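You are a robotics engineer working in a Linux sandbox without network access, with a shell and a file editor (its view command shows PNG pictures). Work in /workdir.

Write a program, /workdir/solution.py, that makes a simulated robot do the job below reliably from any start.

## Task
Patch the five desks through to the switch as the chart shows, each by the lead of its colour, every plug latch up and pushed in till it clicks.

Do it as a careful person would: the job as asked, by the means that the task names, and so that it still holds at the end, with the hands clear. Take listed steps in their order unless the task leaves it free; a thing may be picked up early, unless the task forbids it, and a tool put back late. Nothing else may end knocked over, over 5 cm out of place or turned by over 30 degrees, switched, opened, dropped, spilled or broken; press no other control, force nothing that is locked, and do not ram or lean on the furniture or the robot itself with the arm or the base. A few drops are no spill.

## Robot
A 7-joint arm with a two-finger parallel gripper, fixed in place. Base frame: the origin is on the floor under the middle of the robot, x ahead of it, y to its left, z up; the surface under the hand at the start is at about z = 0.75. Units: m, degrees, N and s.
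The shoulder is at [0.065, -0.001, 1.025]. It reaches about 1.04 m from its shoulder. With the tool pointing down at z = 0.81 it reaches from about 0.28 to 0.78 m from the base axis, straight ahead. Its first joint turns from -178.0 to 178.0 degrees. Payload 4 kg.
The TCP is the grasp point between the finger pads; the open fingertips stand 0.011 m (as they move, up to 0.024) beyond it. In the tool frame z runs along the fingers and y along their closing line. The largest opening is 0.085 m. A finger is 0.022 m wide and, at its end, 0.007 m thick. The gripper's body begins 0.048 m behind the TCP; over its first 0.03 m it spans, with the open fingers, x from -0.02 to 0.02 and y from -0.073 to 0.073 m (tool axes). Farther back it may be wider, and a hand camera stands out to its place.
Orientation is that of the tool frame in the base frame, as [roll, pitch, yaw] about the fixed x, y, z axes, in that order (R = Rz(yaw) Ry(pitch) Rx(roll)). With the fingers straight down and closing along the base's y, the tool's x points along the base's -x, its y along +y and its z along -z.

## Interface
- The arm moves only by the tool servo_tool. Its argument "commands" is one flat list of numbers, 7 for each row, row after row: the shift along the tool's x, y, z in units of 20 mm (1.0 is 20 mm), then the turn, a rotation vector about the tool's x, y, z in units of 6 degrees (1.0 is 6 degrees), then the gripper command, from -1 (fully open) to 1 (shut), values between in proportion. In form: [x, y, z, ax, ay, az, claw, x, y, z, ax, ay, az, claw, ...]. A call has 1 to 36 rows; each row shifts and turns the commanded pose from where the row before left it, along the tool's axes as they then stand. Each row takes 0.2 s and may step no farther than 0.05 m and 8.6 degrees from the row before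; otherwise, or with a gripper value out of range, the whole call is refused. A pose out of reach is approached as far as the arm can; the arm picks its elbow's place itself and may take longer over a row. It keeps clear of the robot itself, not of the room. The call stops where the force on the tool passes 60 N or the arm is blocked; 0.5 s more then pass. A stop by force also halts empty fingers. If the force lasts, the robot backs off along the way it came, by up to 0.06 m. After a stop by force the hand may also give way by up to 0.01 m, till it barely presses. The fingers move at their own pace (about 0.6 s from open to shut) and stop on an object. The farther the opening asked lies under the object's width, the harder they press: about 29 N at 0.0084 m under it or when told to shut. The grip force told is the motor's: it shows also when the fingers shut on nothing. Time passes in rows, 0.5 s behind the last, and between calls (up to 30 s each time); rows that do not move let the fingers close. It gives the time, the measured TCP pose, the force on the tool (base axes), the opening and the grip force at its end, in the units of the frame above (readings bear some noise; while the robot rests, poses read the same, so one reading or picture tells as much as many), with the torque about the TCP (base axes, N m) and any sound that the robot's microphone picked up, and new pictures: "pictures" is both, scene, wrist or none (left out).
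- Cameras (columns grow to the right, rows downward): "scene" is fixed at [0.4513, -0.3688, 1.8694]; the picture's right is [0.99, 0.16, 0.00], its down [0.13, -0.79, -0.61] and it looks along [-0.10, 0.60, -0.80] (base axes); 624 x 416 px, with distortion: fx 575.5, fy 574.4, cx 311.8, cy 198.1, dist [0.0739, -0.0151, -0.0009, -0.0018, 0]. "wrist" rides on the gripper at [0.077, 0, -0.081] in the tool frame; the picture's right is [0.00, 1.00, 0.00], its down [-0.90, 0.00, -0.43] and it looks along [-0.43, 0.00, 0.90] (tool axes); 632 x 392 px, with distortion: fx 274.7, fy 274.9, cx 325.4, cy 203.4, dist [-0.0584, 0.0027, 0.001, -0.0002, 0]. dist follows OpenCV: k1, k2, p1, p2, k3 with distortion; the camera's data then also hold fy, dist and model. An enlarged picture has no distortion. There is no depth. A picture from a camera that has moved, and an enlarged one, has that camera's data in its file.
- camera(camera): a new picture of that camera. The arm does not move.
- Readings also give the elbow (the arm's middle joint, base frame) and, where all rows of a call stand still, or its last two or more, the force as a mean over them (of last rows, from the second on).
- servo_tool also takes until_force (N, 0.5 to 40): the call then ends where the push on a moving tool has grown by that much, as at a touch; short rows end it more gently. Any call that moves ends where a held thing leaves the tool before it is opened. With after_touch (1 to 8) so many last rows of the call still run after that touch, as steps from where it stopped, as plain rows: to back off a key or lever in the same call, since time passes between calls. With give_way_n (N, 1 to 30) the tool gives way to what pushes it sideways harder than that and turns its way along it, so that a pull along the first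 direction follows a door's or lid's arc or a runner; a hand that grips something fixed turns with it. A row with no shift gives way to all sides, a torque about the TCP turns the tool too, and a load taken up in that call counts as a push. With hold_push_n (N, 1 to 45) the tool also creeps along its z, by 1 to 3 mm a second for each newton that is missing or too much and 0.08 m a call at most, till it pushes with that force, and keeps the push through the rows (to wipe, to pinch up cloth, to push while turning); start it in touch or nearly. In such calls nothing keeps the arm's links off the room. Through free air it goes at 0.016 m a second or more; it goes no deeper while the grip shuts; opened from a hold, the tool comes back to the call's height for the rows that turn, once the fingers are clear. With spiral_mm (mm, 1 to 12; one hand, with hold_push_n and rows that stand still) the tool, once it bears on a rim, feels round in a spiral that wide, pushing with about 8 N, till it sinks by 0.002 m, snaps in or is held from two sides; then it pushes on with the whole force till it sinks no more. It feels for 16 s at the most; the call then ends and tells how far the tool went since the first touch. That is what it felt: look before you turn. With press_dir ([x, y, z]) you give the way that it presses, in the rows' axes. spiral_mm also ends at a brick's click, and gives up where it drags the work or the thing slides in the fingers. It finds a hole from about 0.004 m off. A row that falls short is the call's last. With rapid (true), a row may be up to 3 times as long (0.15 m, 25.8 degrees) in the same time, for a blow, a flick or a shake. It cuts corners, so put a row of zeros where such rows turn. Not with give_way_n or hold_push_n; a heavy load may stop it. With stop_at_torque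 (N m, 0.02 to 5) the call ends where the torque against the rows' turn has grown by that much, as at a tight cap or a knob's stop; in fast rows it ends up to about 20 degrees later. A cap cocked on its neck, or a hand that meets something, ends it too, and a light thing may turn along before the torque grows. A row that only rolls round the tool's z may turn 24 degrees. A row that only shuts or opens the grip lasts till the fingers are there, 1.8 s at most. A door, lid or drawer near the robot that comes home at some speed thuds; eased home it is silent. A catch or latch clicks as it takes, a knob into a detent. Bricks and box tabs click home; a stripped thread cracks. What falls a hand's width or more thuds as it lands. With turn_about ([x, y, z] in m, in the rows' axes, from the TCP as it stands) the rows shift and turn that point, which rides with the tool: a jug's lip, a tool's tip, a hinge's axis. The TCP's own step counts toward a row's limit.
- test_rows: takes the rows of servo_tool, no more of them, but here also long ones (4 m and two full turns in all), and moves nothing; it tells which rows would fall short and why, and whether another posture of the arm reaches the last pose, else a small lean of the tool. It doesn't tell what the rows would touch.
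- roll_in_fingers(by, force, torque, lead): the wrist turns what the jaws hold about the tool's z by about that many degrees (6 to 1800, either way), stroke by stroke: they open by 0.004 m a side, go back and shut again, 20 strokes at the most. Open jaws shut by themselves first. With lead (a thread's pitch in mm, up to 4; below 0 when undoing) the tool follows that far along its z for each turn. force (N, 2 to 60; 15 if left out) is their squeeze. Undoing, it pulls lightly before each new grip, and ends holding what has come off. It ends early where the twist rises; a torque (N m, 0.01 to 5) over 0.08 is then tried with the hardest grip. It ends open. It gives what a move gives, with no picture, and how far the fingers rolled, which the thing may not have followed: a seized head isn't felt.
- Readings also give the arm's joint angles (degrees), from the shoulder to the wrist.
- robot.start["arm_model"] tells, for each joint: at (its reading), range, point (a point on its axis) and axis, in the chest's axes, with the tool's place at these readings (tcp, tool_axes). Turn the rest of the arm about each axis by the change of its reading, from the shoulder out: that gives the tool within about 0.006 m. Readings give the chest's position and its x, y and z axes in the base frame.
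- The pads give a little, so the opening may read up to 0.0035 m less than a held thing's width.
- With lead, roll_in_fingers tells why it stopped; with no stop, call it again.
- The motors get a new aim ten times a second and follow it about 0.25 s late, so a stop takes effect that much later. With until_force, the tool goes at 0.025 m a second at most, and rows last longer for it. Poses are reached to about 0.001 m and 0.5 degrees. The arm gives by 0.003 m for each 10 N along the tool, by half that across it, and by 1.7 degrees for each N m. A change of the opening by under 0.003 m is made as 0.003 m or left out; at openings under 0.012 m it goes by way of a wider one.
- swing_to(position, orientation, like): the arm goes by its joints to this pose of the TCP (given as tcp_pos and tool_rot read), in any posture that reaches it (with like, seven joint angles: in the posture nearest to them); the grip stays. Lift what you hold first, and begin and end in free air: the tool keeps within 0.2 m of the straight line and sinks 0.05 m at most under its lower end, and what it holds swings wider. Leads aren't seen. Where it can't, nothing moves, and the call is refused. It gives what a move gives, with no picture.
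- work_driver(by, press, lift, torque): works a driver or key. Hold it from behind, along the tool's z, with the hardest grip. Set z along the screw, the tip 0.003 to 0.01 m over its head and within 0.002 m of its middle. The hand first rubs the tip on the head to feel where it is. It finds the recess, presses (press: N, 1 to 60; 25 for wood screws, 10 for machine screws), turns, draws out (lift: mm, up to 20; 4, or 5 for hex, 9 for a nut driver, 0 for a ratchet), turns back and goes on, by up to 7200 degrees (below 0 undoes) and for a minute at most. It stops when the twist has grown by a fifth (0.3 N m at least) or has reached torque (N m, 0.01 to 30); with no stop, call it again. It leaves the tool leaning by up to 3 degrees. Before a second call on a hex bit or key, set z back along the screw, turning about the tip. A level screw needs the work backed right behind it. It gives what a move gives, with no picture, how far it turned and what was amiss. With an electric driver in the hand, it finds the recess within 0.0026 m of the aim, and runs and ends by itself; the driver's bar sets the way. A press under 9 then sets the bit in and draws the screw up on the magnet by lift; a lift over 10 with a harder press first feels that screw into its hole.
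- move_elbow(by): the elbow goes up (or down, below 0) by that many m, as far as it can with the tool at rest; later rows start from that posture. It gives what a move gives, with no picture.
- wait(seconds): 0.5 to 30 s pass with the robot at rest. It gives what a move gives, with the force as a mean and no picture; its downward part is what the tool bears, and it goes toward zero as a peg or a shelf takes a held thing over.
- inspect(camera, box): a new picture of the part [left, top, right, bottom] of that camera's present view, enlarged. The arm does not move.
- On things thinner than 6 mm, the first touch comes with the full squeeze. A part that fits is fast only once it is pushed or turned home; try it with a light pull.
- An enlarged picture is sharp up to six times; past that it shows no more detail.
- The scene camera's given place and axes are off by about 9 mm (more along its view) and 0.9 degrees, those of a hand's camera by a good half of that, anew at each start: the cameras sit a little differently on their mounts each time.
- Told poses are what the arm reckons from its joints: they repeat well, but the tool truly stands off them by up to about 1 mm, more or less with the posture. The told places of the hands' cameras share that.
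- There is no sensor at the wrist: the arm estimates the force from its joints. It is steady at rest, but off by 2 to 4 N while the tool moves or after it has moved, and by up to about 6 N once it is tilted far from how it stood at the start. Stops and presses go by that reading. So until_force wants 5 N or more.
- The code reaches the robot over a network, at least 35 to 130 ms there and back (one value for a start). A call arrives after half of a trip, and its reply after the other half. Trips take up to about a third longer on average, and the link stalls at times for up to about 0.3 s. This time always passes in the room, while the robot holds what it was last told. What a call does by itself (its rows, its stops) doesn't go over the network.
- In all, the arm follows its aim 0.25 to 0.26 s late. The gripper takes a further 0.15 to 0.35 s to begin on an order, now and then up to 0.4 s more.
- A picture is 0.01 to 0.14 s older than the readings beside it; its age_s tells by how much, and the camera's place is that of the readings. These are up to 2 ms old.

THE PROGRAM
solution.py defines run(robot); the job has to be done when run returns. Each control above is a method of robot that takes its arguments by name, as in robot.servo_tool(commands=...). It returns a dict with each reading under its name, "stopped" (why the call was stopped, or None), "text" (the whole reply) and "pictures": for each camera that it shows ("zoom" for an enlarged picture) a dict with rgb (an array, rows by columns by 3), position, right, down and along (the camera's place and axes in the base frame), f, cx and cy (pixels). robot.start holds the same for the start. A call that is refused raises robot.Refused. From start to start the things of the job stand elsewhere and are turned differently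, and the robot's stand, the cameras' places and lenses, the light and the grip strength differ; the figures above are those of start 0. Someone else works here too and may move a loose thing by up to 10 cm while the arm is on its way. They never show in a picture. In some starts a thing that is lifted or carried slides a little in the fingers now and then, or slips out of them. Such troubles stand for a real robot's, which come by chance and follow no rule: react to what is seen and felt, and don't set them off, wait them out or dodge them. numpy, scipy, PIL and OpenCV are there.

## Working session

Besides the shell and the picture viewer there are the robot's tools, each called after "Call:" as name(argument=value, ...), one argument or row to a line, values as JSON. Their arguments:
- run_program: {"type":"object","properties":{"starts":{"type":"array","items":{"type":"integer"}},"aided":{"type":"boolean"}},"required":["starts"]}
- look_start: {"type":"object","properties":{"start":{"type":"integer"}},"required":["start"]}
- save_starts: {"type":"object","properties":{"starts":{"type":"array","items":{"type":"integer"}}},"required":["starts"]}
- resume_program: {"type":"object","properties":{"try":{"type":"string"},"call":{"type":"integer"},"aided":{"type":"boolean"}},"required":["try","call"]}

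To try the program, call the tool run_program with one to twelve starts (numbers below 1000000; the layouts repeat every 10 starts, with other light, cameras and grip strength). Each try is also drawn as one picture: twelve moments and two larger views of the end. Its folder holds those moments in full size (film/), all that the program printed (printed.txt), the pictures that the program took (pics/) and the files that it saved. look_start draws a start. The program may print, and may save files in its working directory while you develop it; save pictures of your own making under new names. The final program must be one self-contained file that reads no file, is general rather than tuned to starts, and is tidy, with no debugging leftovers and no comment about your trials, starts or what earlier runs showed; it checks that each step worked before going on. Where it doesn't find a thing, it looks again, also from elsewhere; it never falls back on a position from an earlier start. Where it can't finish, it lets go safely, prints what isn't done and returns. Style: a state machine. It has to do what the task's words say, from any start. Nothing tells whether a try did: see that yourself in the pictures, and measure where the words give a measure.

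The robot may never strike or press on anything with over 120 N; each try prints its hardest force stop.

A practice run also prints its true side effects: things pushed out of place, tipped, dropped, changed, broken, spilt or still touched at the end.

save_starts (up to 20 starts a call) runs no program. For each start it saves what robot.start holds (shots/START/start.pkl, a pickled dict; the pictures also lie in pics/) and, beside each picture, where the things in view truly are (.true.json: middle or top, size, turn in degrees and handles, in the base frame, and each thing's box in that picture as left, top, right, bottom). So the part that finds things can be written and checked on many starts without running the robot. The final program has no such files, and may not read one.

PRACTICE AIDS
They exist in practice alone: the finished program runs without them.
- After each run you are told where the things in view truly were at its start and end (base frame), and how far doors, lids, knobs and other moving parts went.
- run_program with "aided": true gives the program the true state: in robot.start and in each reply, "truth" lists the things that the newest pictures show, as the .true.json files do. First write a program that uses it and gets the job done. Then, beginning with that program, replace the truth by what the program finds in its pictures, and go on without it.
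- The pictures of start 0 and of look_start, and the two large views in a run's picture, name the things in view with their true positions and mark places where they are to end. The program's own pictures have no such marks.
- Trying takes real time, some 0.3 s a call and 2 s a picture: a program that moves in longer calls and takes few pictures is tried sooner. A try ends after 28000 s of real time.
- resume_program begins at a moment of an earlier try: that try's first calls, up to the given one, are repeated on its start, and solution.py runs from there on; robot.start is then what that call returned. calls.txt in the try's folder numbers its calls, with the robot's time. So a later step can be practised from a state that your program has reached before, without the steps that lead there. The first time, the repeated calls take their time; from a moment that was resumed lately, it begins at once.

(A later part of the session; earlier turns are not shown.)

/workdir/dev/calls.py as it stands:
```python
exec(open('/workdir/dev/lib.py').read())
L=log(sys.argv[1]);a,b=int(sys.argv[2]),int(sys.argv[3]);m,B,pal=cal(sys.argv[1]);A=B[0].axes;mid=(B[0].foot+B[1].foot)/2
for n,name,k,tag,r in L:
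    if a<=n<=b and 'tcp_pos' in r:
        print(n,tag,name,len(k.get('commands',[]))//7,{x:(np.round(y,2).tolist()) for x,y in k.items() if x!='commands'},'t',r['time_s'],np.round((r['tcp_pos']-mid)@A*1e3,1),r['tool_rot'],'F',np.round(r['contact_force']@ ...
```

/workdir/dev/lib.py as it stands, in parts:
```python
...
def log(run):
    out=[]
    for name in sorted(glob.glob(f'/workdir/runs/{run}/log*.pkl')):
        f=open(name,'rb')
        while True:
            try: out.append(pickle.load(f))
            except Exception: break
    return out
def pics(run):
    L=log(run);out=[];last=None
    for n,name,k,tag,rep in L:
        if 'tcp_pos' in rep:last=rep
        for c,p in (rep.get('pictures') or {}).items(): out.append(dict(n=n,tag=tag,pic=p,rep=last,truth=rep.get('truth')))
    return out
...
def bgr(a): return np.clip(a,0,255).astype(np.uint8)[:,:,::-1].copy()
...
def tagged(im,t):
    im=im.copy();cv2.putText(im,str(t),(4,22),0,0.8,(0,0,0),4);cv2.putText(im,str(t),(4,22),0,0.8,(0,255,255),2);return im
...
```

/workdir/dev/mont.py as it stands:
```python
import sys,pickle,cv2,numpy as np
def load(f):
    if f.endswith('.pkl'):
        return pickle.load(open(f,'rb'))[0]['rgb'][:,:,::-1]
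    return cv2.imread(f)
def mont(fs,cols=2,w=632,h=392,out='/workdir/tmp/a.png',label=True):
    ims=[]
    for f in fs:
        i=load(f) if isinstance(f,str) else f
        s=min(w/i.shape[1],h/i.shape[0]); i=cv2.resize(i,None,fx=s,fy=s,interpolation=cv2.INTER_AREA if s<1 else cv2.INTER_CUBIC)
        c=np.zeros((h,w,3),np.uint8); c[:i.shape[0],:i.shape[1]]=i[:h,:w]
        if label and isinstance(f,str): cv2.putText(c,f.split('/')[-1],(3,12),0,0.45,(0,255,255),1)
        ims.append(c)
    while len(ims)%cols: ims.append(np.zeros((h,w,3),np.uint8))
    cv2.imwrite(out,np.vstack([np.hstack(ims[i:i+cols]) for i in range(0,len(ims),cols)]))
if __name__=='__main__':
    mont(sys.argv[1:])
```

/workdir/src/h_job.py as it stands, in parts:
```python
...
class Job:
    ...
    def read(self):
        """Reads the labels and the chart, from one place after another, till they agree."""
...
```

```bash
cd /workdir && python3 - <<'E'
exec(open('dev/lib.py').read())
import os
keys=Counter()
for run in sorted(os.listdir('runs')):
    if run<'011':continue
    L=log(run)
    o=[(n,tag,r['out of reach, approached as far as the arm can'][:100]) for n,name,k,tag,r in L if 'out of reach, approached as far as the arm can' in r]
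    for n,name,k,tag,r in L: keys.update(r.keys())
    q=np.array([r['joint angles'] for n,name,k,tag,r in L if 'tcp_pos' in r and n>3])
    if len(q):print(run,len(o),q.min(0).round(),q.max(0).round())
    for x in o[:3]: print('    ',x)
print(keys)
for s in range(10):
    T=json.load(open(f'/workdir/shots/{s}/pics/000_scene.true.json'))['things']
    print(s,[(t['name'],np.round(t.get('centre',t.get('top')),3).tolist(),t.get('yaw')) for t in T if 'plug' not in t['name']])
E
```

```text
011_start0 0 [ -10.    9.  -82.   26. -166. -100.  -90.] [ 69.  72. -24. 118. -93. -15.  63.]
012_start0 1 [ -12.    9.  -95.   20. -173. -100. -138.] [ 69.  72. -20. 134. -94. -15.  89.]
     (90, 'CHOOSE', 'row 1')
012_start1 13 [  -6.   16.  -88.    1. -173. -110. -161.] [  67.   84.  -14.  121. -103.  -20.  108.]
     (9, 'CALIBRATE', 'row 12 (row 12: joint 4 at its end (1 is at the shoulder); short by 0.006 m and 6.0 degrees)')
     (45, 'RELEASE', 'row 2 (row 2: joint 4 at its end (1 is at the shoulder); short by 0.005 m and 0.0 degrees)')
     (49, 'CHOOSE', 'row 1')
012_start2 0 [  10.    3.   14.   27.  126. -102.  -82.] [102.  73.  66. 121. 175. -10. 126.]
012_start9 0 [ -64.   27.  -84.   27. -156. -104.  -96.] [  18.   64.  -26.  111. -112.  -28.   52.]
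013_start1 10 [  -6.   16.  -72.    1. -172. -110. -126.] [  67.   84.  -16.  111. -109.  -21.   58.]
     (9, 'CALIBRATE', 'row 12 (row 12: joint 4 at its end (1 is at the shoulder); short by 0.006 m and 6.0 degrees)')
     (52, 'RELEASE', 'row 2 (row 2: joint 4 at its end (1 is at the shoulder); short by 0.007 m and 0.0 degrees)')
     (56, 'CHOOSE', 'row 1')
013_start11 7 [ -11.   17. -105.    1. -164. -109. -123.] [ 67.  85. -26. 112. -79. -21.  88.]
     (9, 'CALIBRATE', 'row 12 (row 12: joint 4 at its end (1 is at the shoulder); short by 0.007 m and 6.0 degrees)')
     (54, 'RELEASE', 'row 2 (row 2: joint 4 at its end (1 is at the shoulder); short by 0.006 m and 0.0 degrees)')
     (58, 'CHOOSE', 'row 1')
013_start16 1 [ -63.    5. -114.   45. -172.  -98. -141.] [  61.   63.  -22.  125. -126.  -10.   82.]
     (24, 'CHOOSE', 'row 1')
013_start19 0 [ -50.    6.  -73.   11. -168. -103. -134.] [  35.   76.  -23.  119. -113.  -20.   72.]
013_start21 9 [ -26.   18.  -88.    1. -168. -118. -163.] [  74.   84.  -19.  117. -106.  -23.   62.]
     (7, 'CALIBRATE', 'row 12 (row 12: joint 4 at its end (1 is at the shoulder); short by 0.006 m and 5.0 degrees)')
     (45, 'RELEASE', 'row 2 (row 2: joint 4 at its end (1 is at the shoulder); short by 0.005 m and 0.0 degrees)')
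     (157, 'PUSH', 'row 2 (row 2: joint 4 at its end (1 is at the shoulder); short by 0.0 m and 0.0 degrees)')
013_start26 1 [ -64.    6. -116.   45. -174. -109. -153.] [  69.   63.  -14.  126. -128.  -11.   82.]
     (26, 'CHOOSE', 'row 1')
013_start29 0 [ -51.    7.  -76.   12. -173. -113. -134.] [  45.   76.  -11.  119. -112.  -21.   72.]
013_start31 5 [ -38.   15. -123.    1. -173. -109. -155.] [ 76.  80. -15. 112. -57. -20.  56.]
     (11, 'CALIBRATE', 'row 11 (row 11: joint 4 at its end (1 is at the shoulder); short by 0.003 m and 2.0 degrees)')
     (50, 'RELEASE', 'row 2 (row 2: joint 4 at its end (1 is at the shoulder); short by 0.005 m and 0.0 degrees)')
     (58, 'CHOOSE', 'row 1 (row 1: joint 4 at its end (1 is at the shoulder); short by 0.016 m and 0.0 degrees)')
013_start36 1 [ -62.    5. -113.   45. -168.  -93. -124.] [  70.   63.  -24.  125. -126.  -10.   82.]
     (26, 'CHOOSE', 'row 1')
013_start39 0 [ -50.    6.  -75.   13. -173.  -99. -150.] [  46.   76.  -11.  120. -111.  -20.   77.]
013_start6 26 [  40.  -38.   23.   47.  132. -103.  -62.] [176.  62. 173. 137. 176. -12. 175.]
     (21, 'CHOOSE', "row 5 (row 5: the arm would meet the robot's body; short by 0.009 m and 6.0 degrees)")
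     (22, 'CHOOSE', 'row 1')
     (26, 'INSPECT', "row 1 (row 1: the arm would meet the robot's body; short by 0.023 m and 7.0 degrees)")
013_start9 2 [ -49.    7.  -78.    1. -165. -112. -134.] [  42.   76.  -27.  119. -109.  -22.  111.]
     (101, 'CHOOSE', 'row 1')
     (149, 'CARRY', 'row 8 (row 8: joint 4 at its end (1 is at the shoulder); short by 0.017 m and 0.0 degrees)')
Counter({'stopped': 4466, 'truth': 4466, 'pictures': 4466, 'time_s': 3231, 'tcp_pos': 3231, 'tool_rot': 3231, 'contact_force': 3231, 'torque': 3231, 'finger_gap': 3231, 'grip_force': 3231, 'joint angles': 3231, 'elbow': 3231, 'chest position': 3231, 'chest axes': 3231, "joints allow a turn about the tool's z of": 3196, 'mean force': 1667, 'stops so far': 867, '0.87 times; it has an f, cx and cy of its own': 243, 'heard': 89, 'stopped in row 13': 85, '1.62 times; it has an f, cx and cy of its own': 78, 'out of reach, approached as far as the arm can': 76, 'stopped in row 6': 72, '1.61 times; it has an f, cx and cy of its own': 64, 'stopped in row 14': 48, 'stopped in row 4': 46, '1.63 times; it has an f, cx and cy of its own': 43, 'the tool went since the first touch': 41, 'stopped in row 10': 36, '1.22 times; it has an f, cx and cy of its own': 30, '1.67 times; it has an f, cx and cy of its own': 29, '2.12 times; it has an f, cx and cy of its own': 29, '1.64 times; it has an f, cx and cy of its own': 26, 'stopped in row 5': 24, '1.58 times; it has an f, cx and cy of its own': 24, '1.60 times; it has an f, cx and cy of its own': 22, '2.11 times; it has an f, cx and cy of its own': 22, 'stopped in row 3': 21, '1.59 times; it has an f, cx and cy of its own': 21, '1.66 times; it has an f, cx and cy of its own': 19, '1.06 times; it has an f, cx and cy of its own': 18, '1.18 times; it has an f, cx and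 cy of its own': 18, '2.28 times; it has an f, cx and cy of its own': 17, '1.68 times; it has an f, cx and cy of its own': 17, '2.23 times; it has an f, cx and cy of its own': 16, '1.56 times; it has an f, cx and cy of its own': 15, '2.29 times; it has an f, cx and cy of its own': 15, '1.65 times; it has an f, cx and cy of its own': 15, '2.31 times; it has an f, cx and cy of its own': 14, 'stopped in row 12': 13, '2.13 times; it has an f, cx and cy of its own': 13, '2.10 times; it has an f, cx and cy of its own': 13, '2.14 times; it has an f, cx and cy of its own': 12, '1.13 times; it has an f, cx and cy of its own': 12, '2.60 times; it has an f, cx and cy of its own': 11, '2.35 times; it has an f, cx and cy of its own': 11, '2.15 times; it has an f, cx and cy of its own': 11, '2.19 times; it has an f, cx and cy of its own': 11, '2.09 times; it has an f, cx and cy of its own': 10, '2.08 times; it has an f, cx and cy of its own': 10, '1.57 times; it has an f, cx and cy of its own': 9, '1.30 times; it has an f, cx and cy of its own': 9, '2.05 times; it has an f, cx and cy of its own': 9, '2.46 times; it has an f, cx and cy of its own': 8, '2.16 times; it has an f, cx and cy of its own': 8, '1.05 times; it has an f, cx and cy of its own': 8, '1.29 times; it has an f, cx and cy of its own': 7, '2.62 times; it has an f, cx and cy of its own': 7, '2.36 times; it has an f, cx and cy of its own': 7, '2.43 times; it has an f, cx and cy of its own': 7, '2.22 times; it has an f, cx and cy of its own': 7, '2.26 times; it has an f, cx and cy of its own': 6, '2.24 times; it has an f, cx and cy of its own': 6, 'stopped in row 9': 6, '2.25 times; it has an f, cx and cy of its own': 6, '2.39 times; it has an f, cx and cy of its own': 6, '2.18 times; it has an f, cx and cy of its own': 6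, '2.21 times; it has an f, cx and cy of its own': 6, '1.25 times; it has an f, cx and cy of its own': 6, '1.26 times; it has an f, cx and cy of its own': 6, '2.58 times; it has an f, cx and cy of its own': 5, '2.42 times; it has an f, cx and cy of its own': 5, '1.31 times; it has an f, cx and cy of its own': 5, '1.27 times; it has an f, cx and cy of its own': 5, '2.41 times; it has an f, cx and cy of its own': 5, '2.45 times; it has an f, cx and cy of its own': 5, '2.03 times; it has an f, cx and cy of its own': 5, '2.33 times; it has an f, cx and cy of its own': 5, '2.17 times; it has an f, cx and cy of its own': 5, '2.01 times; it has an f, cx and cy of its own': 4, '2.51 times; it has an f, cx and cy of its own': 4, '2.40 times; it has an f, cx and cy of its own': 4, '1.69 times; it has an f, cx and cy of its own': 4, '1.45 times; it has an f, cx and cy of its own': 4, '2.64 times; it has an f, cx and cy of its own': 4, '2.32 times; it has an f, cx and cy of its own': 4, '2.27 times; it has an f, cx and cy of its own': 4, '2.04 times; it has an f, cx and cy of its own': 4, '2.44 times; it has an f, cx and cy of its own': 4, '2.20 times; it has an f, cx and cy of its own': 4, '2.49 times; it has an f, cx and cy of its own': 3, '2.30 times; it has an f, cx and cy of its own': 3, '2.54 times; it has an f, cx and cy of its own': 3, 'stopped in row 11': 3, '1.23 times; it has an f, cx and cy of its own': 3, '1.28 times; it has an f, cx and cy of its own': 3, '1.53 times; it has an f, cx and cy of its own': 3, '1.50 times; it has an f, cx and cy of its own': 3, '1.54 times; it has an f, cx and cy of its own': 3, '2.37 times; it has an f, cx and cy of its own': 3, '2.07 times; it has an f, cx and cy of its own': 3, '2.56 times; it has an f, cx and cy of its own': 3, '2.47 times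; it has an f, cx and cy of its own': 3, '1.24 times; it has an f, cx and cy of its own': 3, '1.04 times; it has an f, cx and cy of its own': 3, '1.01 times; it has an f, cx and cy of its own': 3, '1.55 times; it has an f, cx and cy of its own': 2, '1.33 times; it has an f, cx and cy of its own': 2, '2.34 times; it has an f, cx and cy of its own': 2, 'stopped in row 2': 2, '1.32 times; it has an f, cx and cy of its own': 2, '1.48 times; it has an f, cx and cy of its own': 2, '1.96 times; it has an f, cx and cy of its own': 2, '1.51 times; it has an f, cx and cy of its own': 2, '1.97 times; it has an f, cx and cy of its own': 2, '1.41 times; it has an f, cx and cy of its own': 2, '1.21 times; it has an f, cx and cy of its own': 2, '2.52 times; it has an f, cx and cy of its own': 2, '2.38 times; it has an f, cx and cy of its own': 2, '1.43 times; it has an f, cx and cy of its own': 2, '1.93 times; it has an f, cx and cy of its own': 2, '2.61 times; it has an f, cx and cy of its own': 2, '2.06 times; it has an f, cx and cy of its own': 2, '1.98 times; it has an f, cx and cy of its own': 2, '1.72 times; it has an f, cx and cy of its own': 2, '1.34 times; it has an f, cx and cy of its own': 1, '2.02 times; it has an f, cx and cy of its own': 1, '2.59 times; it has an f, cx and cy of its own': 1, 'stopped in row 17': 1, '2.53 times; it has an f, cx and cy of its own': 1, '1.95 times; it has an f, cx and cy of its own': 1, '2.48 times; it has an f, cx and cy of its own': 1, 'stopped in row 1': 1, '1.12 times; it has an f, cx and cy of its own': 1, '1.10 times; it has an f, cx and cy of its own': 1, '1.92 times; it has an f, cx and cy of its own': 1, '1.52 times; it has an f, cx and cy of its own': 1, '1.36 times; it has an f, cx and cy of its own': 1, '2.65 times; it has an f,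 cx and cy of its own': 1, '2.70 times; it has an f, cx and cy of its own': 1, '1.99 times; it has an f, cx and cy of its own': 1, '1.94 times; it has an f, cx and cy of its own': 1, '1.19 times; it has an f, cx and cy of its own': 1, '4.99 times; it has an f, cx and cy of its own': 1, '5.31 times; it has an f, cx and cy of its own': 1, '1.83 times; it has an f, cx and cy of its own': 1, '1.11 times; it has an f, cx and cy of its own': 1, '1.86 times; it has an f, cx and cy of its own': 1, '2.67 times; it has an f, cx and cy of its own': 1})
0 [('yellow patch lead', [0.587, 0.305, 0.753], None), ('blue patch lead', [0.447, 0.111, 0.753], None), ('red patch lead', [0.26, 0.569, 0.753], None), ('green patch lead', [0.116, 0.514, 0.753], None), ('orange patch lead', [0.147, 0.363, 0.752], None)]
1 [('yellow patch lead', [0.483, 0.253, 0.754], None), ('blue patch lead', [0.61, 0.191, 0.753], None), ('red patch lead', [0.318, 0.61, 0.754], None), ('green patch lead', [0.246, 0.644, 0.754], None), ('orange patch lead', [0.226, 0.466, 0.753], None)]
2 [('yellow patch lead', [0.67, 0.162, 0.754], None), ('blue patch lead', [0.578, 0.153, 0.754], None), ('red patch lead', [0.224, 0.513, 0.755], None), ('green patch lead', [0.252, 0.547, 0.753], None), ('orange patch lead', [0.163, 0.35, 0.752], None)]
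3 [('yellow patch lead', [0.553, 0.195, 0.753], None), ('blue patch lead', [0.434, 0.209, 0.753], None), ('red patch lead', [0.166, 0.67, 0.753], None), ('green patch lead', [0.168, 0.513, 0.753], None), ('orange patch lead', [0.067, 0.356, 0.749], None)]
4 [('yellow patch lead', [0.635, 0.203, 0.753], None), ('blue patch lead', [0.571, 0.059, 0.753], None), ('red patch lead', [0.252, 0.555, 0.753], None), ('green patch lead', [0.301, 0.451, 0.753], None), ('orange patch lead', [0.232, 0.377, 0.753], None)]
5 [('yellow patch lead', [0.603, -0.126, 0.753], None), ('blue patch lead', [0.37, -0.124, 0.752], None), ('red patch lead', [0.632, 0.365, 0.753], None), ('green patch lead', [0.475, 0.395, 0.754], None), ('orange patch lead', [0.427, 0.279, 0.753], None)]
6 [('yellow patch lead', [0.563, 0.216, 0.753], None), ('blue patch lead', [0.427, 0.118, 0.753], None), ('red patch lead', [0.245, 0.482, 0.753], None), ('green patch lead', [0.097, 0.541, 0.754], None), ('orange patch lead', [0.151, 0.429, 0.753], None), ('patch chart', [0.594, 0.572, 0.883], -45.0)]
7 [('yellow patch lead', [0.537, 0.365, 0.753], None), ('blue patch lead', [0.356, 0.221, 0.753], None), ('red patch lead', [0.162, 0.746, 0.753], None), ('green patch lead', [0.148, 0.579, 0.753], None), ('orange patch lead', [0.001, 0.623, 0.753], None)]
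8 [('yellow patch lead', [0.625, 0.266, 0.753], None), ('blue patch lead', [0.41, 0.187, 0.753], None), ('red patch lead', [0.239, 0.582, 0.754], None), ('green patch lead', [0.227, 0.583, 0.755], None), ('orange patch lead', [0.095, 0.501, 0.753], None)]
9 [('yellow patch lead', [0.625, -0.08, 0.753], None), ('blue patch lead', [0.35, -0.108, 0.75], None), ('red patch lead', [0.64, 0.338, 0.753], None), ('green patch lead', [0.503, 0.298, 0.753], None), ('orange patch lead', [0.421, 0.335, 0.753], None)]
```

View /workdir/tmp/a.png

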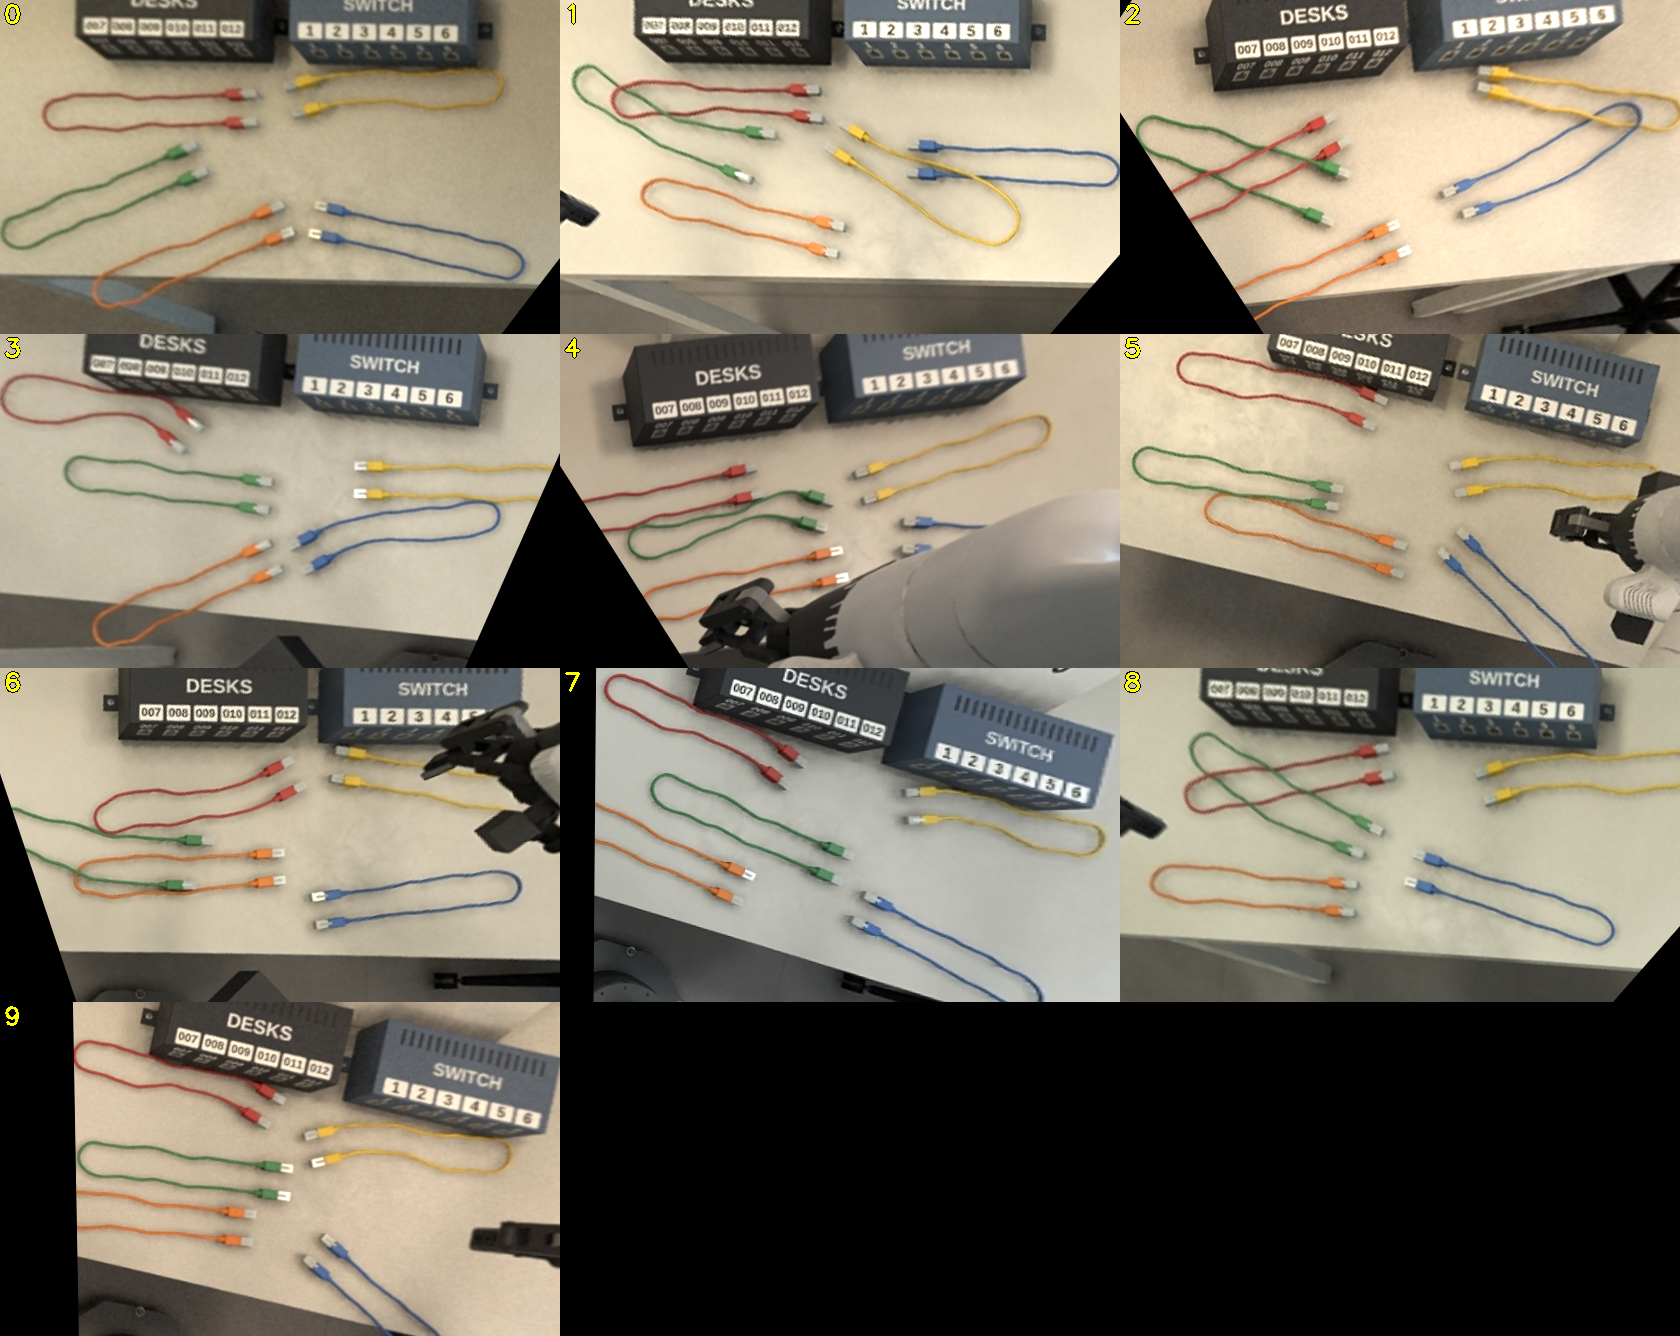

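```bash
cd /workdir && cat dev/mont.py; ls tmp/ov | sed 's/_[0-9]*.pkl//' | sort | uniq -c | tr '\n' ' '; nproc; free -g | head -2; df -h /workdir | tail -1; du -sh runs
```

```text
import sys,pickle,cv2,numpy as np
def load(f):
    if f.endswith('.pkl'):
        return pickle.load(open(f,'rb'))[0]['rgb'][:,:,::-1]
    return cv2.imread(f)
def mont(fs,cols=2,w=632,h=392,out='/workdir/tmp/a.png',label=True):
    ims=[]
    for f in fs:
        i=load(f) if isinstance(f,str) else f
        s=min(w/i.shape[1],h/i.shape[0]); i=cv2.resize(i,None,fx=s,fy=s,interpolation=cv2.INTER_AREA if s<1 else cv2.INTER_CUBIC)
        c=np.zeros((h,w,3),np.uint8); c[:i.shape[0],:i.shape[1]]=i[:h,:w]
        if label and isinstance(f,str): cv2.putText(c,f.split('/')[-1],(3,12),0,0.45,(0,255,255),1)
        ims.append(c)
    while len(ims)%cols: ims.append(np.zeros((h,w,3),np.uint8))
    cv2.imwrite(out,np.vstack([np.hstack(ims[i:i+cols]) for i in range(0,len(ims),cols)]))
if __name__=='__main__':
    mont(sys.argv[1:])
     19 012_start0      27 012_start1      32 012_start2       7 013_start1      10 013_start11       9 013_start16       8 013_start19      10 013_start21       9 013_start26       8 013_start29       9 013_start31       9 013_start36      10 013_start39      10 013_start6      10 013_start9 2
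               total        used        free      shared  buff/cache   available
Mem:               3           0           2           0           1           3
/dev/vda        252G  3.4G   78G   5% /
1.5G	runs
```

```bash
cd /workdir && python3 - <<'E'
exec(open('dev/lib.py').read())
P=pics('013_start11')
print([(p['n'],p['tag'][:3]) for p in P if p['tag'] in('INSPECT','ALIGN','RELEASE')])
sel=[p for p in P if p['tag'] in('INSPECT','ALIGN','RELEASE') and p['n']>125][:9]
mont([tagged(bgr(p['pic']['rgb']*1.15),f"{p['n']} {p['tag']}") for p in sel],3,560,347)
E
python3 dev/brief.py 013_start11 | cut -c1-260 | sed 's/\[via[^]]*\][^]]*\]\]//g'
```

```text
[(28, 'INS'), (37, 'ALI'), (49, 'REL'), (55, 'REL'), (63, 'INS'), (79, 'ALI'), (88, 'REL'), (95, 'INS'), (104, 'ALI'), (116, 'REL'), (122, 'REL'), (129, 'INS'), (145, 'ALI'), (158, 'REL'), (165, 'INS'), (174, 'ALI'), (185, 'REL'), (191, 'REL')]
===== 013_start11
 [START 11 /workdir/runs/013_start11] [calibrated [24, 23] 0.1038]
26 INS red>009 (0.435,0.514) -45 s0.92 |n0.77 k1.9 G(22 r8 u0) h-1 g14.5 |a0.70 p-0.5 x0.1 z-0.7 k0.9 m1 [STOP stopped in row 10: it sank and bears again, or is held from two sides; the commanded ] [spiral 0.0095] P17 P24 P31 P38 S-0.2 >REGRIP >RELEAS S0.0
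61 INS red>4 (0.410,0.489) -45 s0.92 |n0.79 k2.0 G(22 r0 u0) h-0 g14.0    |a0.66 p-5.4 x-0.0 z-0.6 k1.2 m7 P17! S-0.
93 INS yel>2 (0.456,0.406) 105 s0.97 |n0.79 k2.1 G(22 r0 u0) h-0 g14.0 |a0.64 p-0.4 x0.5 z0.1 k1.0 m1 [STOP stopped in row 10: it sank and bears again, or is held from two sides; the commanded ] [spiral 0.0073] P17 P24 P31 P38 S-0.6 >REGRIP >RELEAS S-0.2
127 INS yel>007 (0.415,0.396) 105 s0.95 |n0.80 k1.9 G(22 r0 u0) h-0 g14.0    |a0.69 p-0.2 x0.3 z-0.2 k0.8 m1 [STOP s
163 INS gre>010 (0.446,0.251) -55 s0.93 |n0.83 k0.1 G(22 r0 u0) ERR[0.5, -0.3, -0.1] y-179.5 t90 h-0 g14.0 F[-3.2, 2.2, 4.9] |a0.52 p-0.4 x0.1 z-0.4 k0.0 ERR[0.2, -0.5, 0.7] y-180.0 t90 m8 P17 P24 P31 P38 S0.3 >REGRIP >RELEAS S0.3
196 TOW gre>3 (0.198,0.360) -134 s0.00 tow [0.2248 0.3928 0.7744] 6 [0.2831 0.4068 0.7744] -173.2509 h-0 g2.8
211 TOW gre>3 (0.197,0.360) -128 s0.00 tow [0.2146 0.3889 0.7744] 6 [0.2731 0.4019 0.7744] -183.2816 h-0 g2.8
225 TOW gre>3 (0.193,0.361) -128 s0.00 tow [0.2196 0.3968 0.7744] 6 [0.2787 0.4072 0.7744] -180.0598 h-0 g3.2
239 TOW gre>3 (0.192,0.365) -132 s0.00 tow None
243 DON gre>3 (0.192,0.365) -132 s0.00 [time 395.6 calls 243]
```

View /workdir/tmp/a.png

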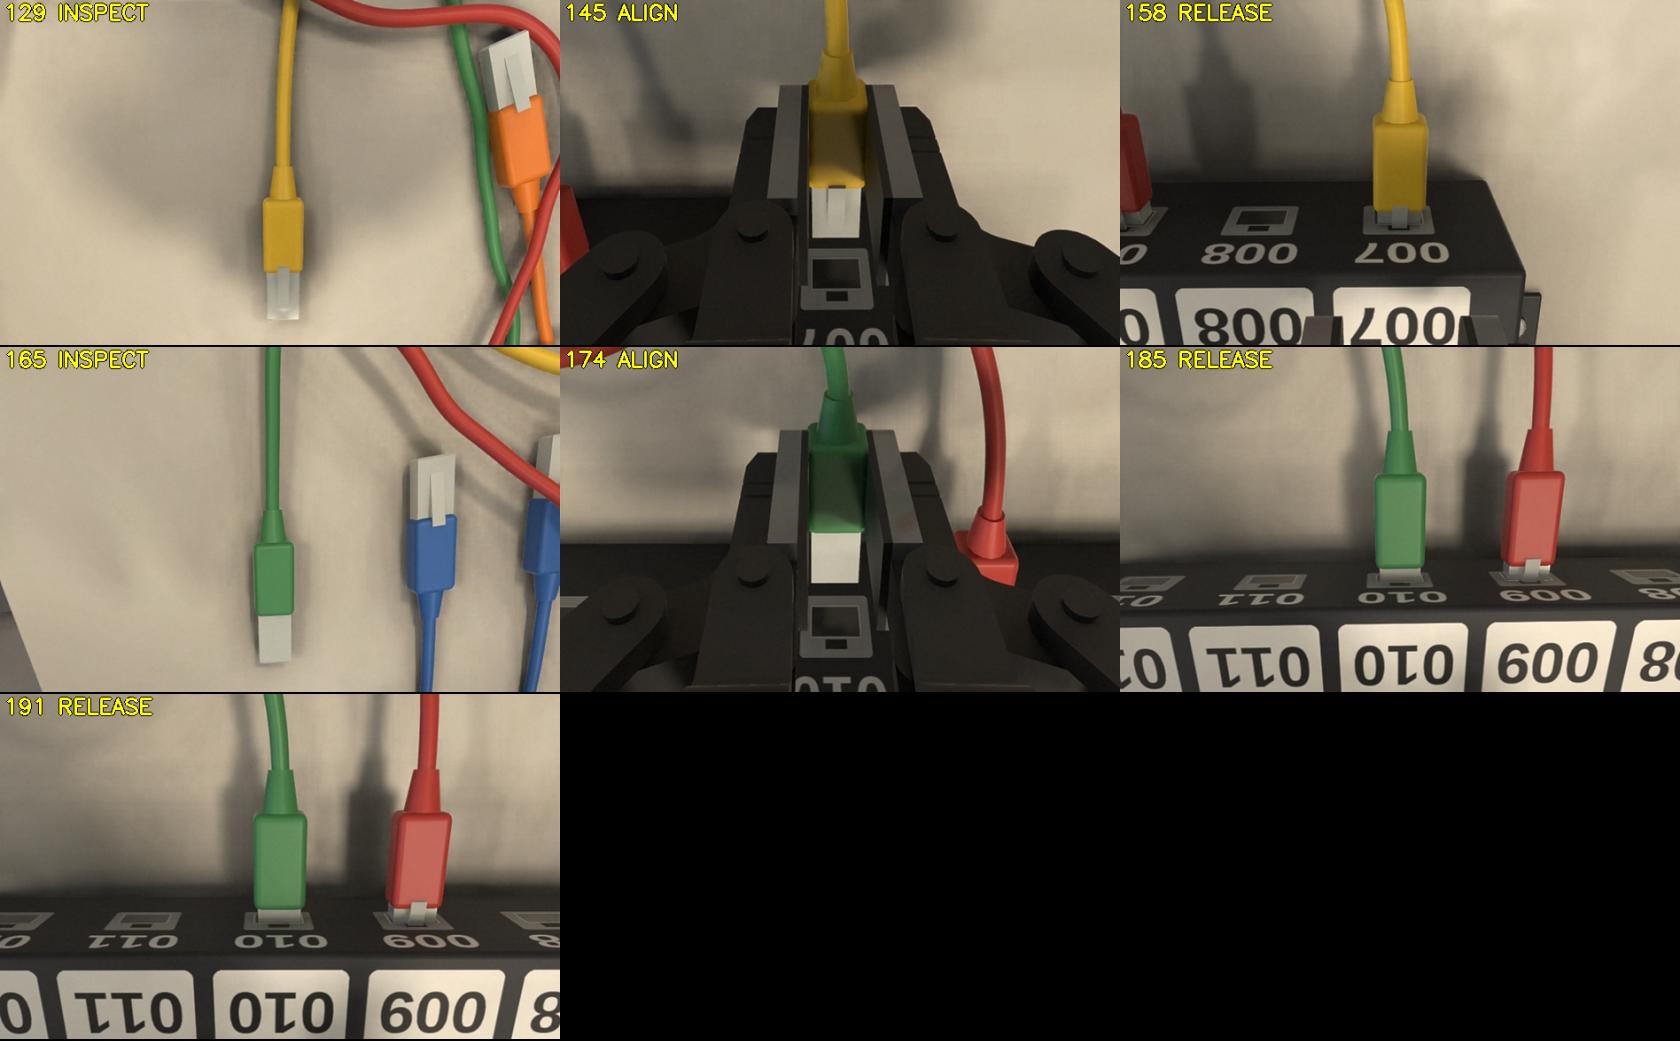

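```bash
cd /workdir && python3 dev/calls.py 013_start11 38 56 | sed 's/ q \[[^]]*\]//; s/ T \[[^]]*\]//' | cut -c1-260; python3 - <<'E'
exec(open('/workdir/dev/lib.py').read())
import os,re
for run in sorted(os.listdir('runs')):
    if run<'012':continue
    t=open(f'runs/{run}/printed.txt').read()
    seq=re.findall(r'\] (met|spiral|pressed|home) (.*)',t)
    out='';
    for k,v in seq:
        w=v.split()
        out+={'met':lambda:f' | m{float(w[0])*1e3:.0f}','spiral':lambda:f' s{float(w[0])*1e3:.0f}','pressed':lambda:f' {w[0]}'+('!' if 'snap' in v else ''),'home':lambda:''}[k]()
    print(run,out[:230])
E
```

```text
38 ENTER servo_tool 4 {} t 69.9 [-38.4 169.1  52. ] [-179.8, -0.3, -134.8] F [-0.6 -0.1  2.1] gap 0.0145 39.8  
39 ENTER servo_tool 6 {'until_force': 8} t 71.4 [-32.4 169.6  51.7] [-180.0, -0.6, -134.8] F [-0.7  1.1  1.5] gap 0.0145 39.4  stopped in row 4: the force on the tool changed by as much a
40 ENTER servo_tool 10 {'hold_push_n': 15, 'press_dir': [-1.0, -0.0, -0.01], 'spiral_mm': 3} t 82.4 [-22.7 168.4  52.8] [177.8, -2.6, -134.5] F [-3.7 -0.6  1.4] gap 0.014 39.3  stopped in row 10: it sank and bears again, or is held from 
41 PUSH servo_tool 9 {'hold_push_n': 17, 'press_dir': [-1.0, -0.01, -0.05]} t 84.7 [-22.3 168.5  52.8] [178.1, -3.2, -134.3] F [-17.2  -1.8   5.1] gap 0.014 40.0  
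42 PUSH servo_tool 9 {'hold_push_n': 24, 'press_dir': [-1.0, -0.01, -0.06]} t 87.1 [-22.1 168.6  52.8] [178.3, -3.5, -134.3] F [-24.1  -3.5   6.5] gap 0.014 40.4  
43 PUSH servo_tool 9 {'hold_push_n': 31, 'press_dir': [-1.0, -0.01, -0.06]} t 89.4 [-21.6 168.5  52.6] [178.4, -4.2, -134.2] F [-30.9  -3.6   8.8] gap 0.014 39.8  
44 PUSH servo_tool 9 {'hold_push_n': 38, 'press_dir': [-1.0, -0.01, -0.07]} t 91.8 [-20.5 168.6  52.4] [178.9, -6.0, -134.0] F [-33.4   0.3   8.2] gap 0.014 40.0  
45 RELEASE servo_tool 1 {} t 93.1 [-11.9 172.4  50.4] [178.1, -3.6, -134.5] F [-32.5  -1.6   6.7] gap 0.0221 0.8 snap 
46 RELEASE servo_tool 1 {} t 93.9 [-12.  172.3  50.5] [178.0, -3.5, -134.5] F [-21.9  -0.4  -1.5] gap 0.0221 0.3  
47 RELEASE servo_tool 2 {} t 94.8 [ -5.5 165.8 113.1] [178.9, 2.9, -135.6] F [-0.4  1.5 -0.9] gap 0.0221 0.0  
48 RELEASE servo_tool 4 {} t 98.3 [ 38.8 166.8 117.3] [179.0, 2.9, -135.2] F [-0.2  3.   2.5] gap 0.0221 0.1  
50 REGRIP servo_tool 4 {} t 100.3 [-11.  169.1 101.2] [179.4, 1.6, -135.3] F [0.3 1.  1.8] gap 0.0221 0.2  
51 REGRIP servo_tool 7 {'until_force': 8} t 101.9 [-11.8 168.8  84. ] [179.4, 1.6, -135.4] F [0.7 1.3 5.2] gap 0.0221 0.5  stopped in row 3: the force on the tool changed by as much a
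52 RELEASE servo_tool 1 {} t 102.7 [-14.8 169.4  88.7] [179.4, 1.6, -135.4] F [1.3 2.5 2.6] gap 0.0221 0.1  
53 RELEASE servo_tool 1 {} t 103.5 [-15.1 169.  114.1] [179.8, 0.7, -135.4] F [-0.1  1.3  1.5] gap 0.0221 0.1  
54 RELEASE servo_tool 4 {} t 104.9 [ 26.2 168.9 115.7] [179.8, 1.0, -134.9] F [0.4 2.1 2.8] gap 0.0221 0.1  
56 CHOOSE servo_tool 1 {} t 106.3 [ 24.7 168.2 129.6] [179.8, 1.0, -134.9] F [0.1 1.2 0.8] gap 0.0221 0.1  
012_start0  | m0 | m-0 s0 | m0 s0 | m0 s4 17 24 31 38 17 24 31 38 45 17! | m1 | m-0 s10 17! | m5 17! | m1 | m-1 s7 17 24! | m-6 | m0 s6 17 24! | m0 | m1 s7 17 24! | m3 17 24! | m8 17 24 31! | m8 17! | m5 17 24!
012_start1  | m5 17! | m0 | m5 17! | m8 17! | m0 | m0 s6 17 24 31 38 17 24 31 38 45! | m0 | m-1 s7 17 24 31! | m2 | m-0 s6 17 24 31! | m7 17! | m0 | m1 s8 17 24 31! | m8 17!
012_start2  | m8 17! | m6 17! | m6 17! | m-7 | m0 s4 17 24 31 38 17 24 31 38 45 17 24 31 38 45 | m8 17! | m10 17 24 31 38 17! | m5 17 24! | m7 17!
012_start9 
013_start1  | m1 s-0 | m-0 s8 17 24! | m6 17 24! | m-0 s10 17! | m5 17 24! | m-9 | m0 s5 17 24 31 38 17 24! | m7 17!
013_start11  | m1 s10 17 24 31 38 | m7 17! | m1 s7 17 24 31 38 | m1 s7 17 24 31 38! | m8 17 24 31 38
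013_start16  | m1 s7 17 24 31! | m8 17! | m1 s7 17 24 31! | m0 s12 17! | m7 17! | m-1 s6 17 24 31!
013_start19  | m-2 | m4 17 24! | m6 17 24! | m0 s8 17 24! | m6 17! | m10 17! | m6 17!
013_start21  | m1 s8 17 24! | m2 s8 17! | m8 17! | m10 17 24 31 38! 17 24 | m9 17! | m-4 | m8 17 24!
013_start26  | m1 s11 17 24! | m3 17 24! | m1 s6 17 24 31 38! | m7 17! | m9 17! | m-0 s12 17!
013_start29  | m-4 | m6 17! | m6 17 24! | m9 17! | m9 17! | m1 s12 17! | m1 s9 17 24 31 38 17!
013_start31  | m1 s8 17 24 31 38 | m4 17! | m0 s13 17! | m-6 | m9 17! | m8 17 24 31! | m8 17!
013_start36  | m0 s6 17 24 31 38 17! | m7 17 24! | m-0 s8 17 24 31! | m1 s8 17 24 31 38 17! | m7 17! | m7 17!
013_start39  | m-6 | m0 s15 17! | m-0 s13 17! | m6 17 24!
013_start6  | m1 s8 17! | m9 17!
013_start9  | m0 s7 17 24! | m-0 s-0 | m7 17 24 31! | m8 17!
```

```bash
cd /workdir && f(){ python3 dev/calls.py $1 $2 $3 | sed 's/ q \[[^]]*\]//; s/servo_tool//; s/.press_dir.: \[[^]]*\]//' | cut -c1-200; }; f 013_start11 80 88; f 013_start16 36 52;  python3 - <<'E'
exec(open('/workdir/dev/lib.py').read())
L=log('013_start11')
for n,name,k,tag,r in L:
    if n in(39,40,44): print(n,{a:b for a,b in r.items() if a not in('pictures','truth','chest axes','chest position','elbow','joint angles')})
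E
```

```text
80 ENTER  4 {} t 142.1 [ -35.7 -168.7   50. ] [-179.9, -5.5, -134.8] F [-0.8  2.6  2.2] T [-0.17, -0.38, 0.15] gap 0.014 39.7  
81 ENTER  6 {'until_force': 8} t 143.8 [ -23.3 -168.9   49.9] [-179.9, -5.9, -134.8] F [1.2 0.4 1.7] T [0.1, -0.21, 0.05] gap 0.014 39.1  stopped in row 6: the force on the tool changed by as much a
82 PUSH  9 {'hold_push_n': 17, } t 146.1 [ -16.6 -168.8   49.9] [-179.9, -6.3, -134.7] F [-14.1   3.3   6.8] T [-0.09, -0.09, 0.02] gap 0.014 39.4 snap 
83 PUSH  5 {'hold_push_n': 17, } t 147.7 [ -16.5 -168.8   50. ] [-179.9, -6.4, -134.8] F [-17.7   3.4   7.6] T [-0.09, -0.07, -0.01] gap 0.014 39.9  
84 RELEASE  1 {} t 149.3 [ -16.6 -168.9   50. ] [-179.9, -6.4, -134.9] F [-1.5  1.3  3.2] T [0.02, -0.22, 0.03] gap 0.0216 0.1  
85 RELEASE  1 {} t 150.0 [ -14.  -168.1   54.9] [-179.8, -5.5, -134.8] F [-1.6  1.4  0.4] T [0.03, -0.16, 0.05] gap 0.0216 0.0  
86 RELEASE  3 {} t 151.2 [ -14.5 -168.7  115.3] [179.7, 0.5, -135.2] F [0.2 0.6 2.3] T [-0.03, 0.01, 0.13] gap 0.0216 0.0  
87 RELEASE  4 {} t 152.6 [  30.2 -169.1  115.3] [180.0, 0.6, -135.1] F [-0.5  0.6  1.7] T [0.04, -0.05, 0.07] gap 0.0216 0.1  
36 TOW  1 {} t 65.2 [ -48.4 -287.6   24.7] [179.8, 0.1, -52.4] F [-1.1 -0.6 -0.6] T [0.19, 0.08, 0.35] gap 0.004 35.4  
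37 TOW  2 {} t 66.2 [ -48.2 -287.2   43.9] [179.9, 0.1, -52.4] F [-0.6  1.8 -1.9] T [-0.03, -0.35, 0.21] gap 0.004 35.7  
38 TOW  16 {'until_force': 9} t 72.9 [-159.8 -388.    42.7] [-179.6, 0.0, -72.0] F [-0.9 -0.5 -1.2] T [0.13, 0.31, 0.16] gap 0.004 36.0  
39 TOW  6 {'until_force': 6.0} t 74.8 [-159.5 -387.8   24.6] [-179.6, 0.0, -72.0] F [-1.1  0.7 -1.2] T [0.01, -0.04, 0.29] gap 0.004 35.8  stopped in row 6: the force on the tool changed by as much a
40 TOW  1 {} t 75.9 [-159.5 -387.8   24.6] [-179.6, 0.0, -72.0] F [-0.8  0.6 -2.1] T [-0.03, -0.02, 0.26] gap 0.0168 0.1  
41 CHOOSE  4 {} t 77.3 [-159.6 -387.7  130. ] [-179.5, 0.0, -72.0] F [-0.1 -0.4 -0.1] T [0.13, 0.13, 0.23] gap 0.0168 0.0  
42 CHOOSE  14 {} t 80.6 [-165.2    0.8  349.3] [-179.9, 0.1, -134.8] F [-1.3  0.6 -1.4] T [0.23, -0.26, 0.2] gap 0.0168 0.1  
46 INSPECT  11 {} t 85.3 [ -25.9 -170.9  113.9] [179.8, -0.3, -74.9] F [-1.   0.9 -0.9] T [0.11, -0.07, 0.07] gap 0.0168 0.1  
48 GRIP  1 {} t 86.8 [ -26.  -170.8  114.2] [179.8, -0.3, -74.9] F [-1.1  0.9 -0.9] T [0.11, -0.09, 0.07] gap 0.022 0.1  
49 GRIP  2 {} t 87.8 [ -51.3 -207.9   99.8] [-171.9, 0.2, -75.2] F [-1.4  0.1 -2. ] T [0.16, -0.12, 0.17] gap 0.022 0.1  
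50 GRIP  3 {} t 88.9 [ -51.9 -207.9   66.8] [-172.1, 0.1, -75.2] F [-0.  -0.8 -0.4] T [0.1, 0.23, 0.41] gap 0.022 0.1  
51 GRIP  14 {'until_force': 7} t 92.0 [ -50.5 -207.6   26.5] [-172.1, 0.1, -75.3] F [-0.3  0.7  0.7] T [0.11, 0.13, 0.2] gap 0.022 0.1  stopped in row 13: the force on the tool changed by as much 
52 GRIP  2 {'until_force': 10} t 93.0 [ -50.4 -207.7   27.5] [-172.0, 0.1, -75.3] F [-0.9 -0.9  0.1] T [0.35, 0.18, 0.22] gap 0.022 0.0  
39 {'stopped': "stopped in row 4: the force on the tool changed by as much as was asked; the commanded pose now lies on the row's line, as far along as the tool got", 'time_s': 71.4, 'tcp_pos': [0.3729, 0.5903, 0.8016], 'tool_rot': [-180.0, -0.6, -134.8], 'contact_force': [-1.3, 0.3, 1.5], 'torque': [-0.12, -0.06, 0.19], 'finger_gap': 0.0145, 'grip_force': 39.4, "joints allow a turn about the tool's z of": [150.0, -210.0], 'stopped in row 4': "the force on the tool changed by as much as was asked; the commanded pose now lies on the row's line, as far along as the tool got"}
40 {'stopped': 'stopped in row 10: it sank and bears again, or is held from two sides; the commanded pose is now the measured one', 'time_s': 82.4, 'tcp_pos': [0.3806, 0.5963, 0.8027], 'tool_rot': [177.8, -2.6, -134.5], 'contact_force': [-2.2, -3.0, 1.4], 'mean force': [-6.47, -6.2, 3.19], 'torque': [0.39, -0.25, 0.12], 'finger_gap': 0.014, 'grip_force': 39.3, "joints allow a turn about the tool's z of": [150.0, -210.0], 'the tool went since the first touch': [0.0075, 0.006, 0.0007], 'stopped in row 10': 'it sank and bears again, or is held from two sides; the commanded pose is now the measured one'}
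44 {'stopped': None, 'time_s': 91.8, 'tcp_pos': [0.382, 0.598, 0.8023], 'tool_rot': [178.9, -6.0, -134.0], 'contact_force': [-23.9, -23.4, 8.2], 'mean force': [-22.52, -24.88, 7.83], 'torque': [-0.33, -0.37, 0.01], 'finger_gap': 0.014, 'grip_force': 40.0, "joints allow a turn about the tool's z of": [150.0, -200.0]}
```

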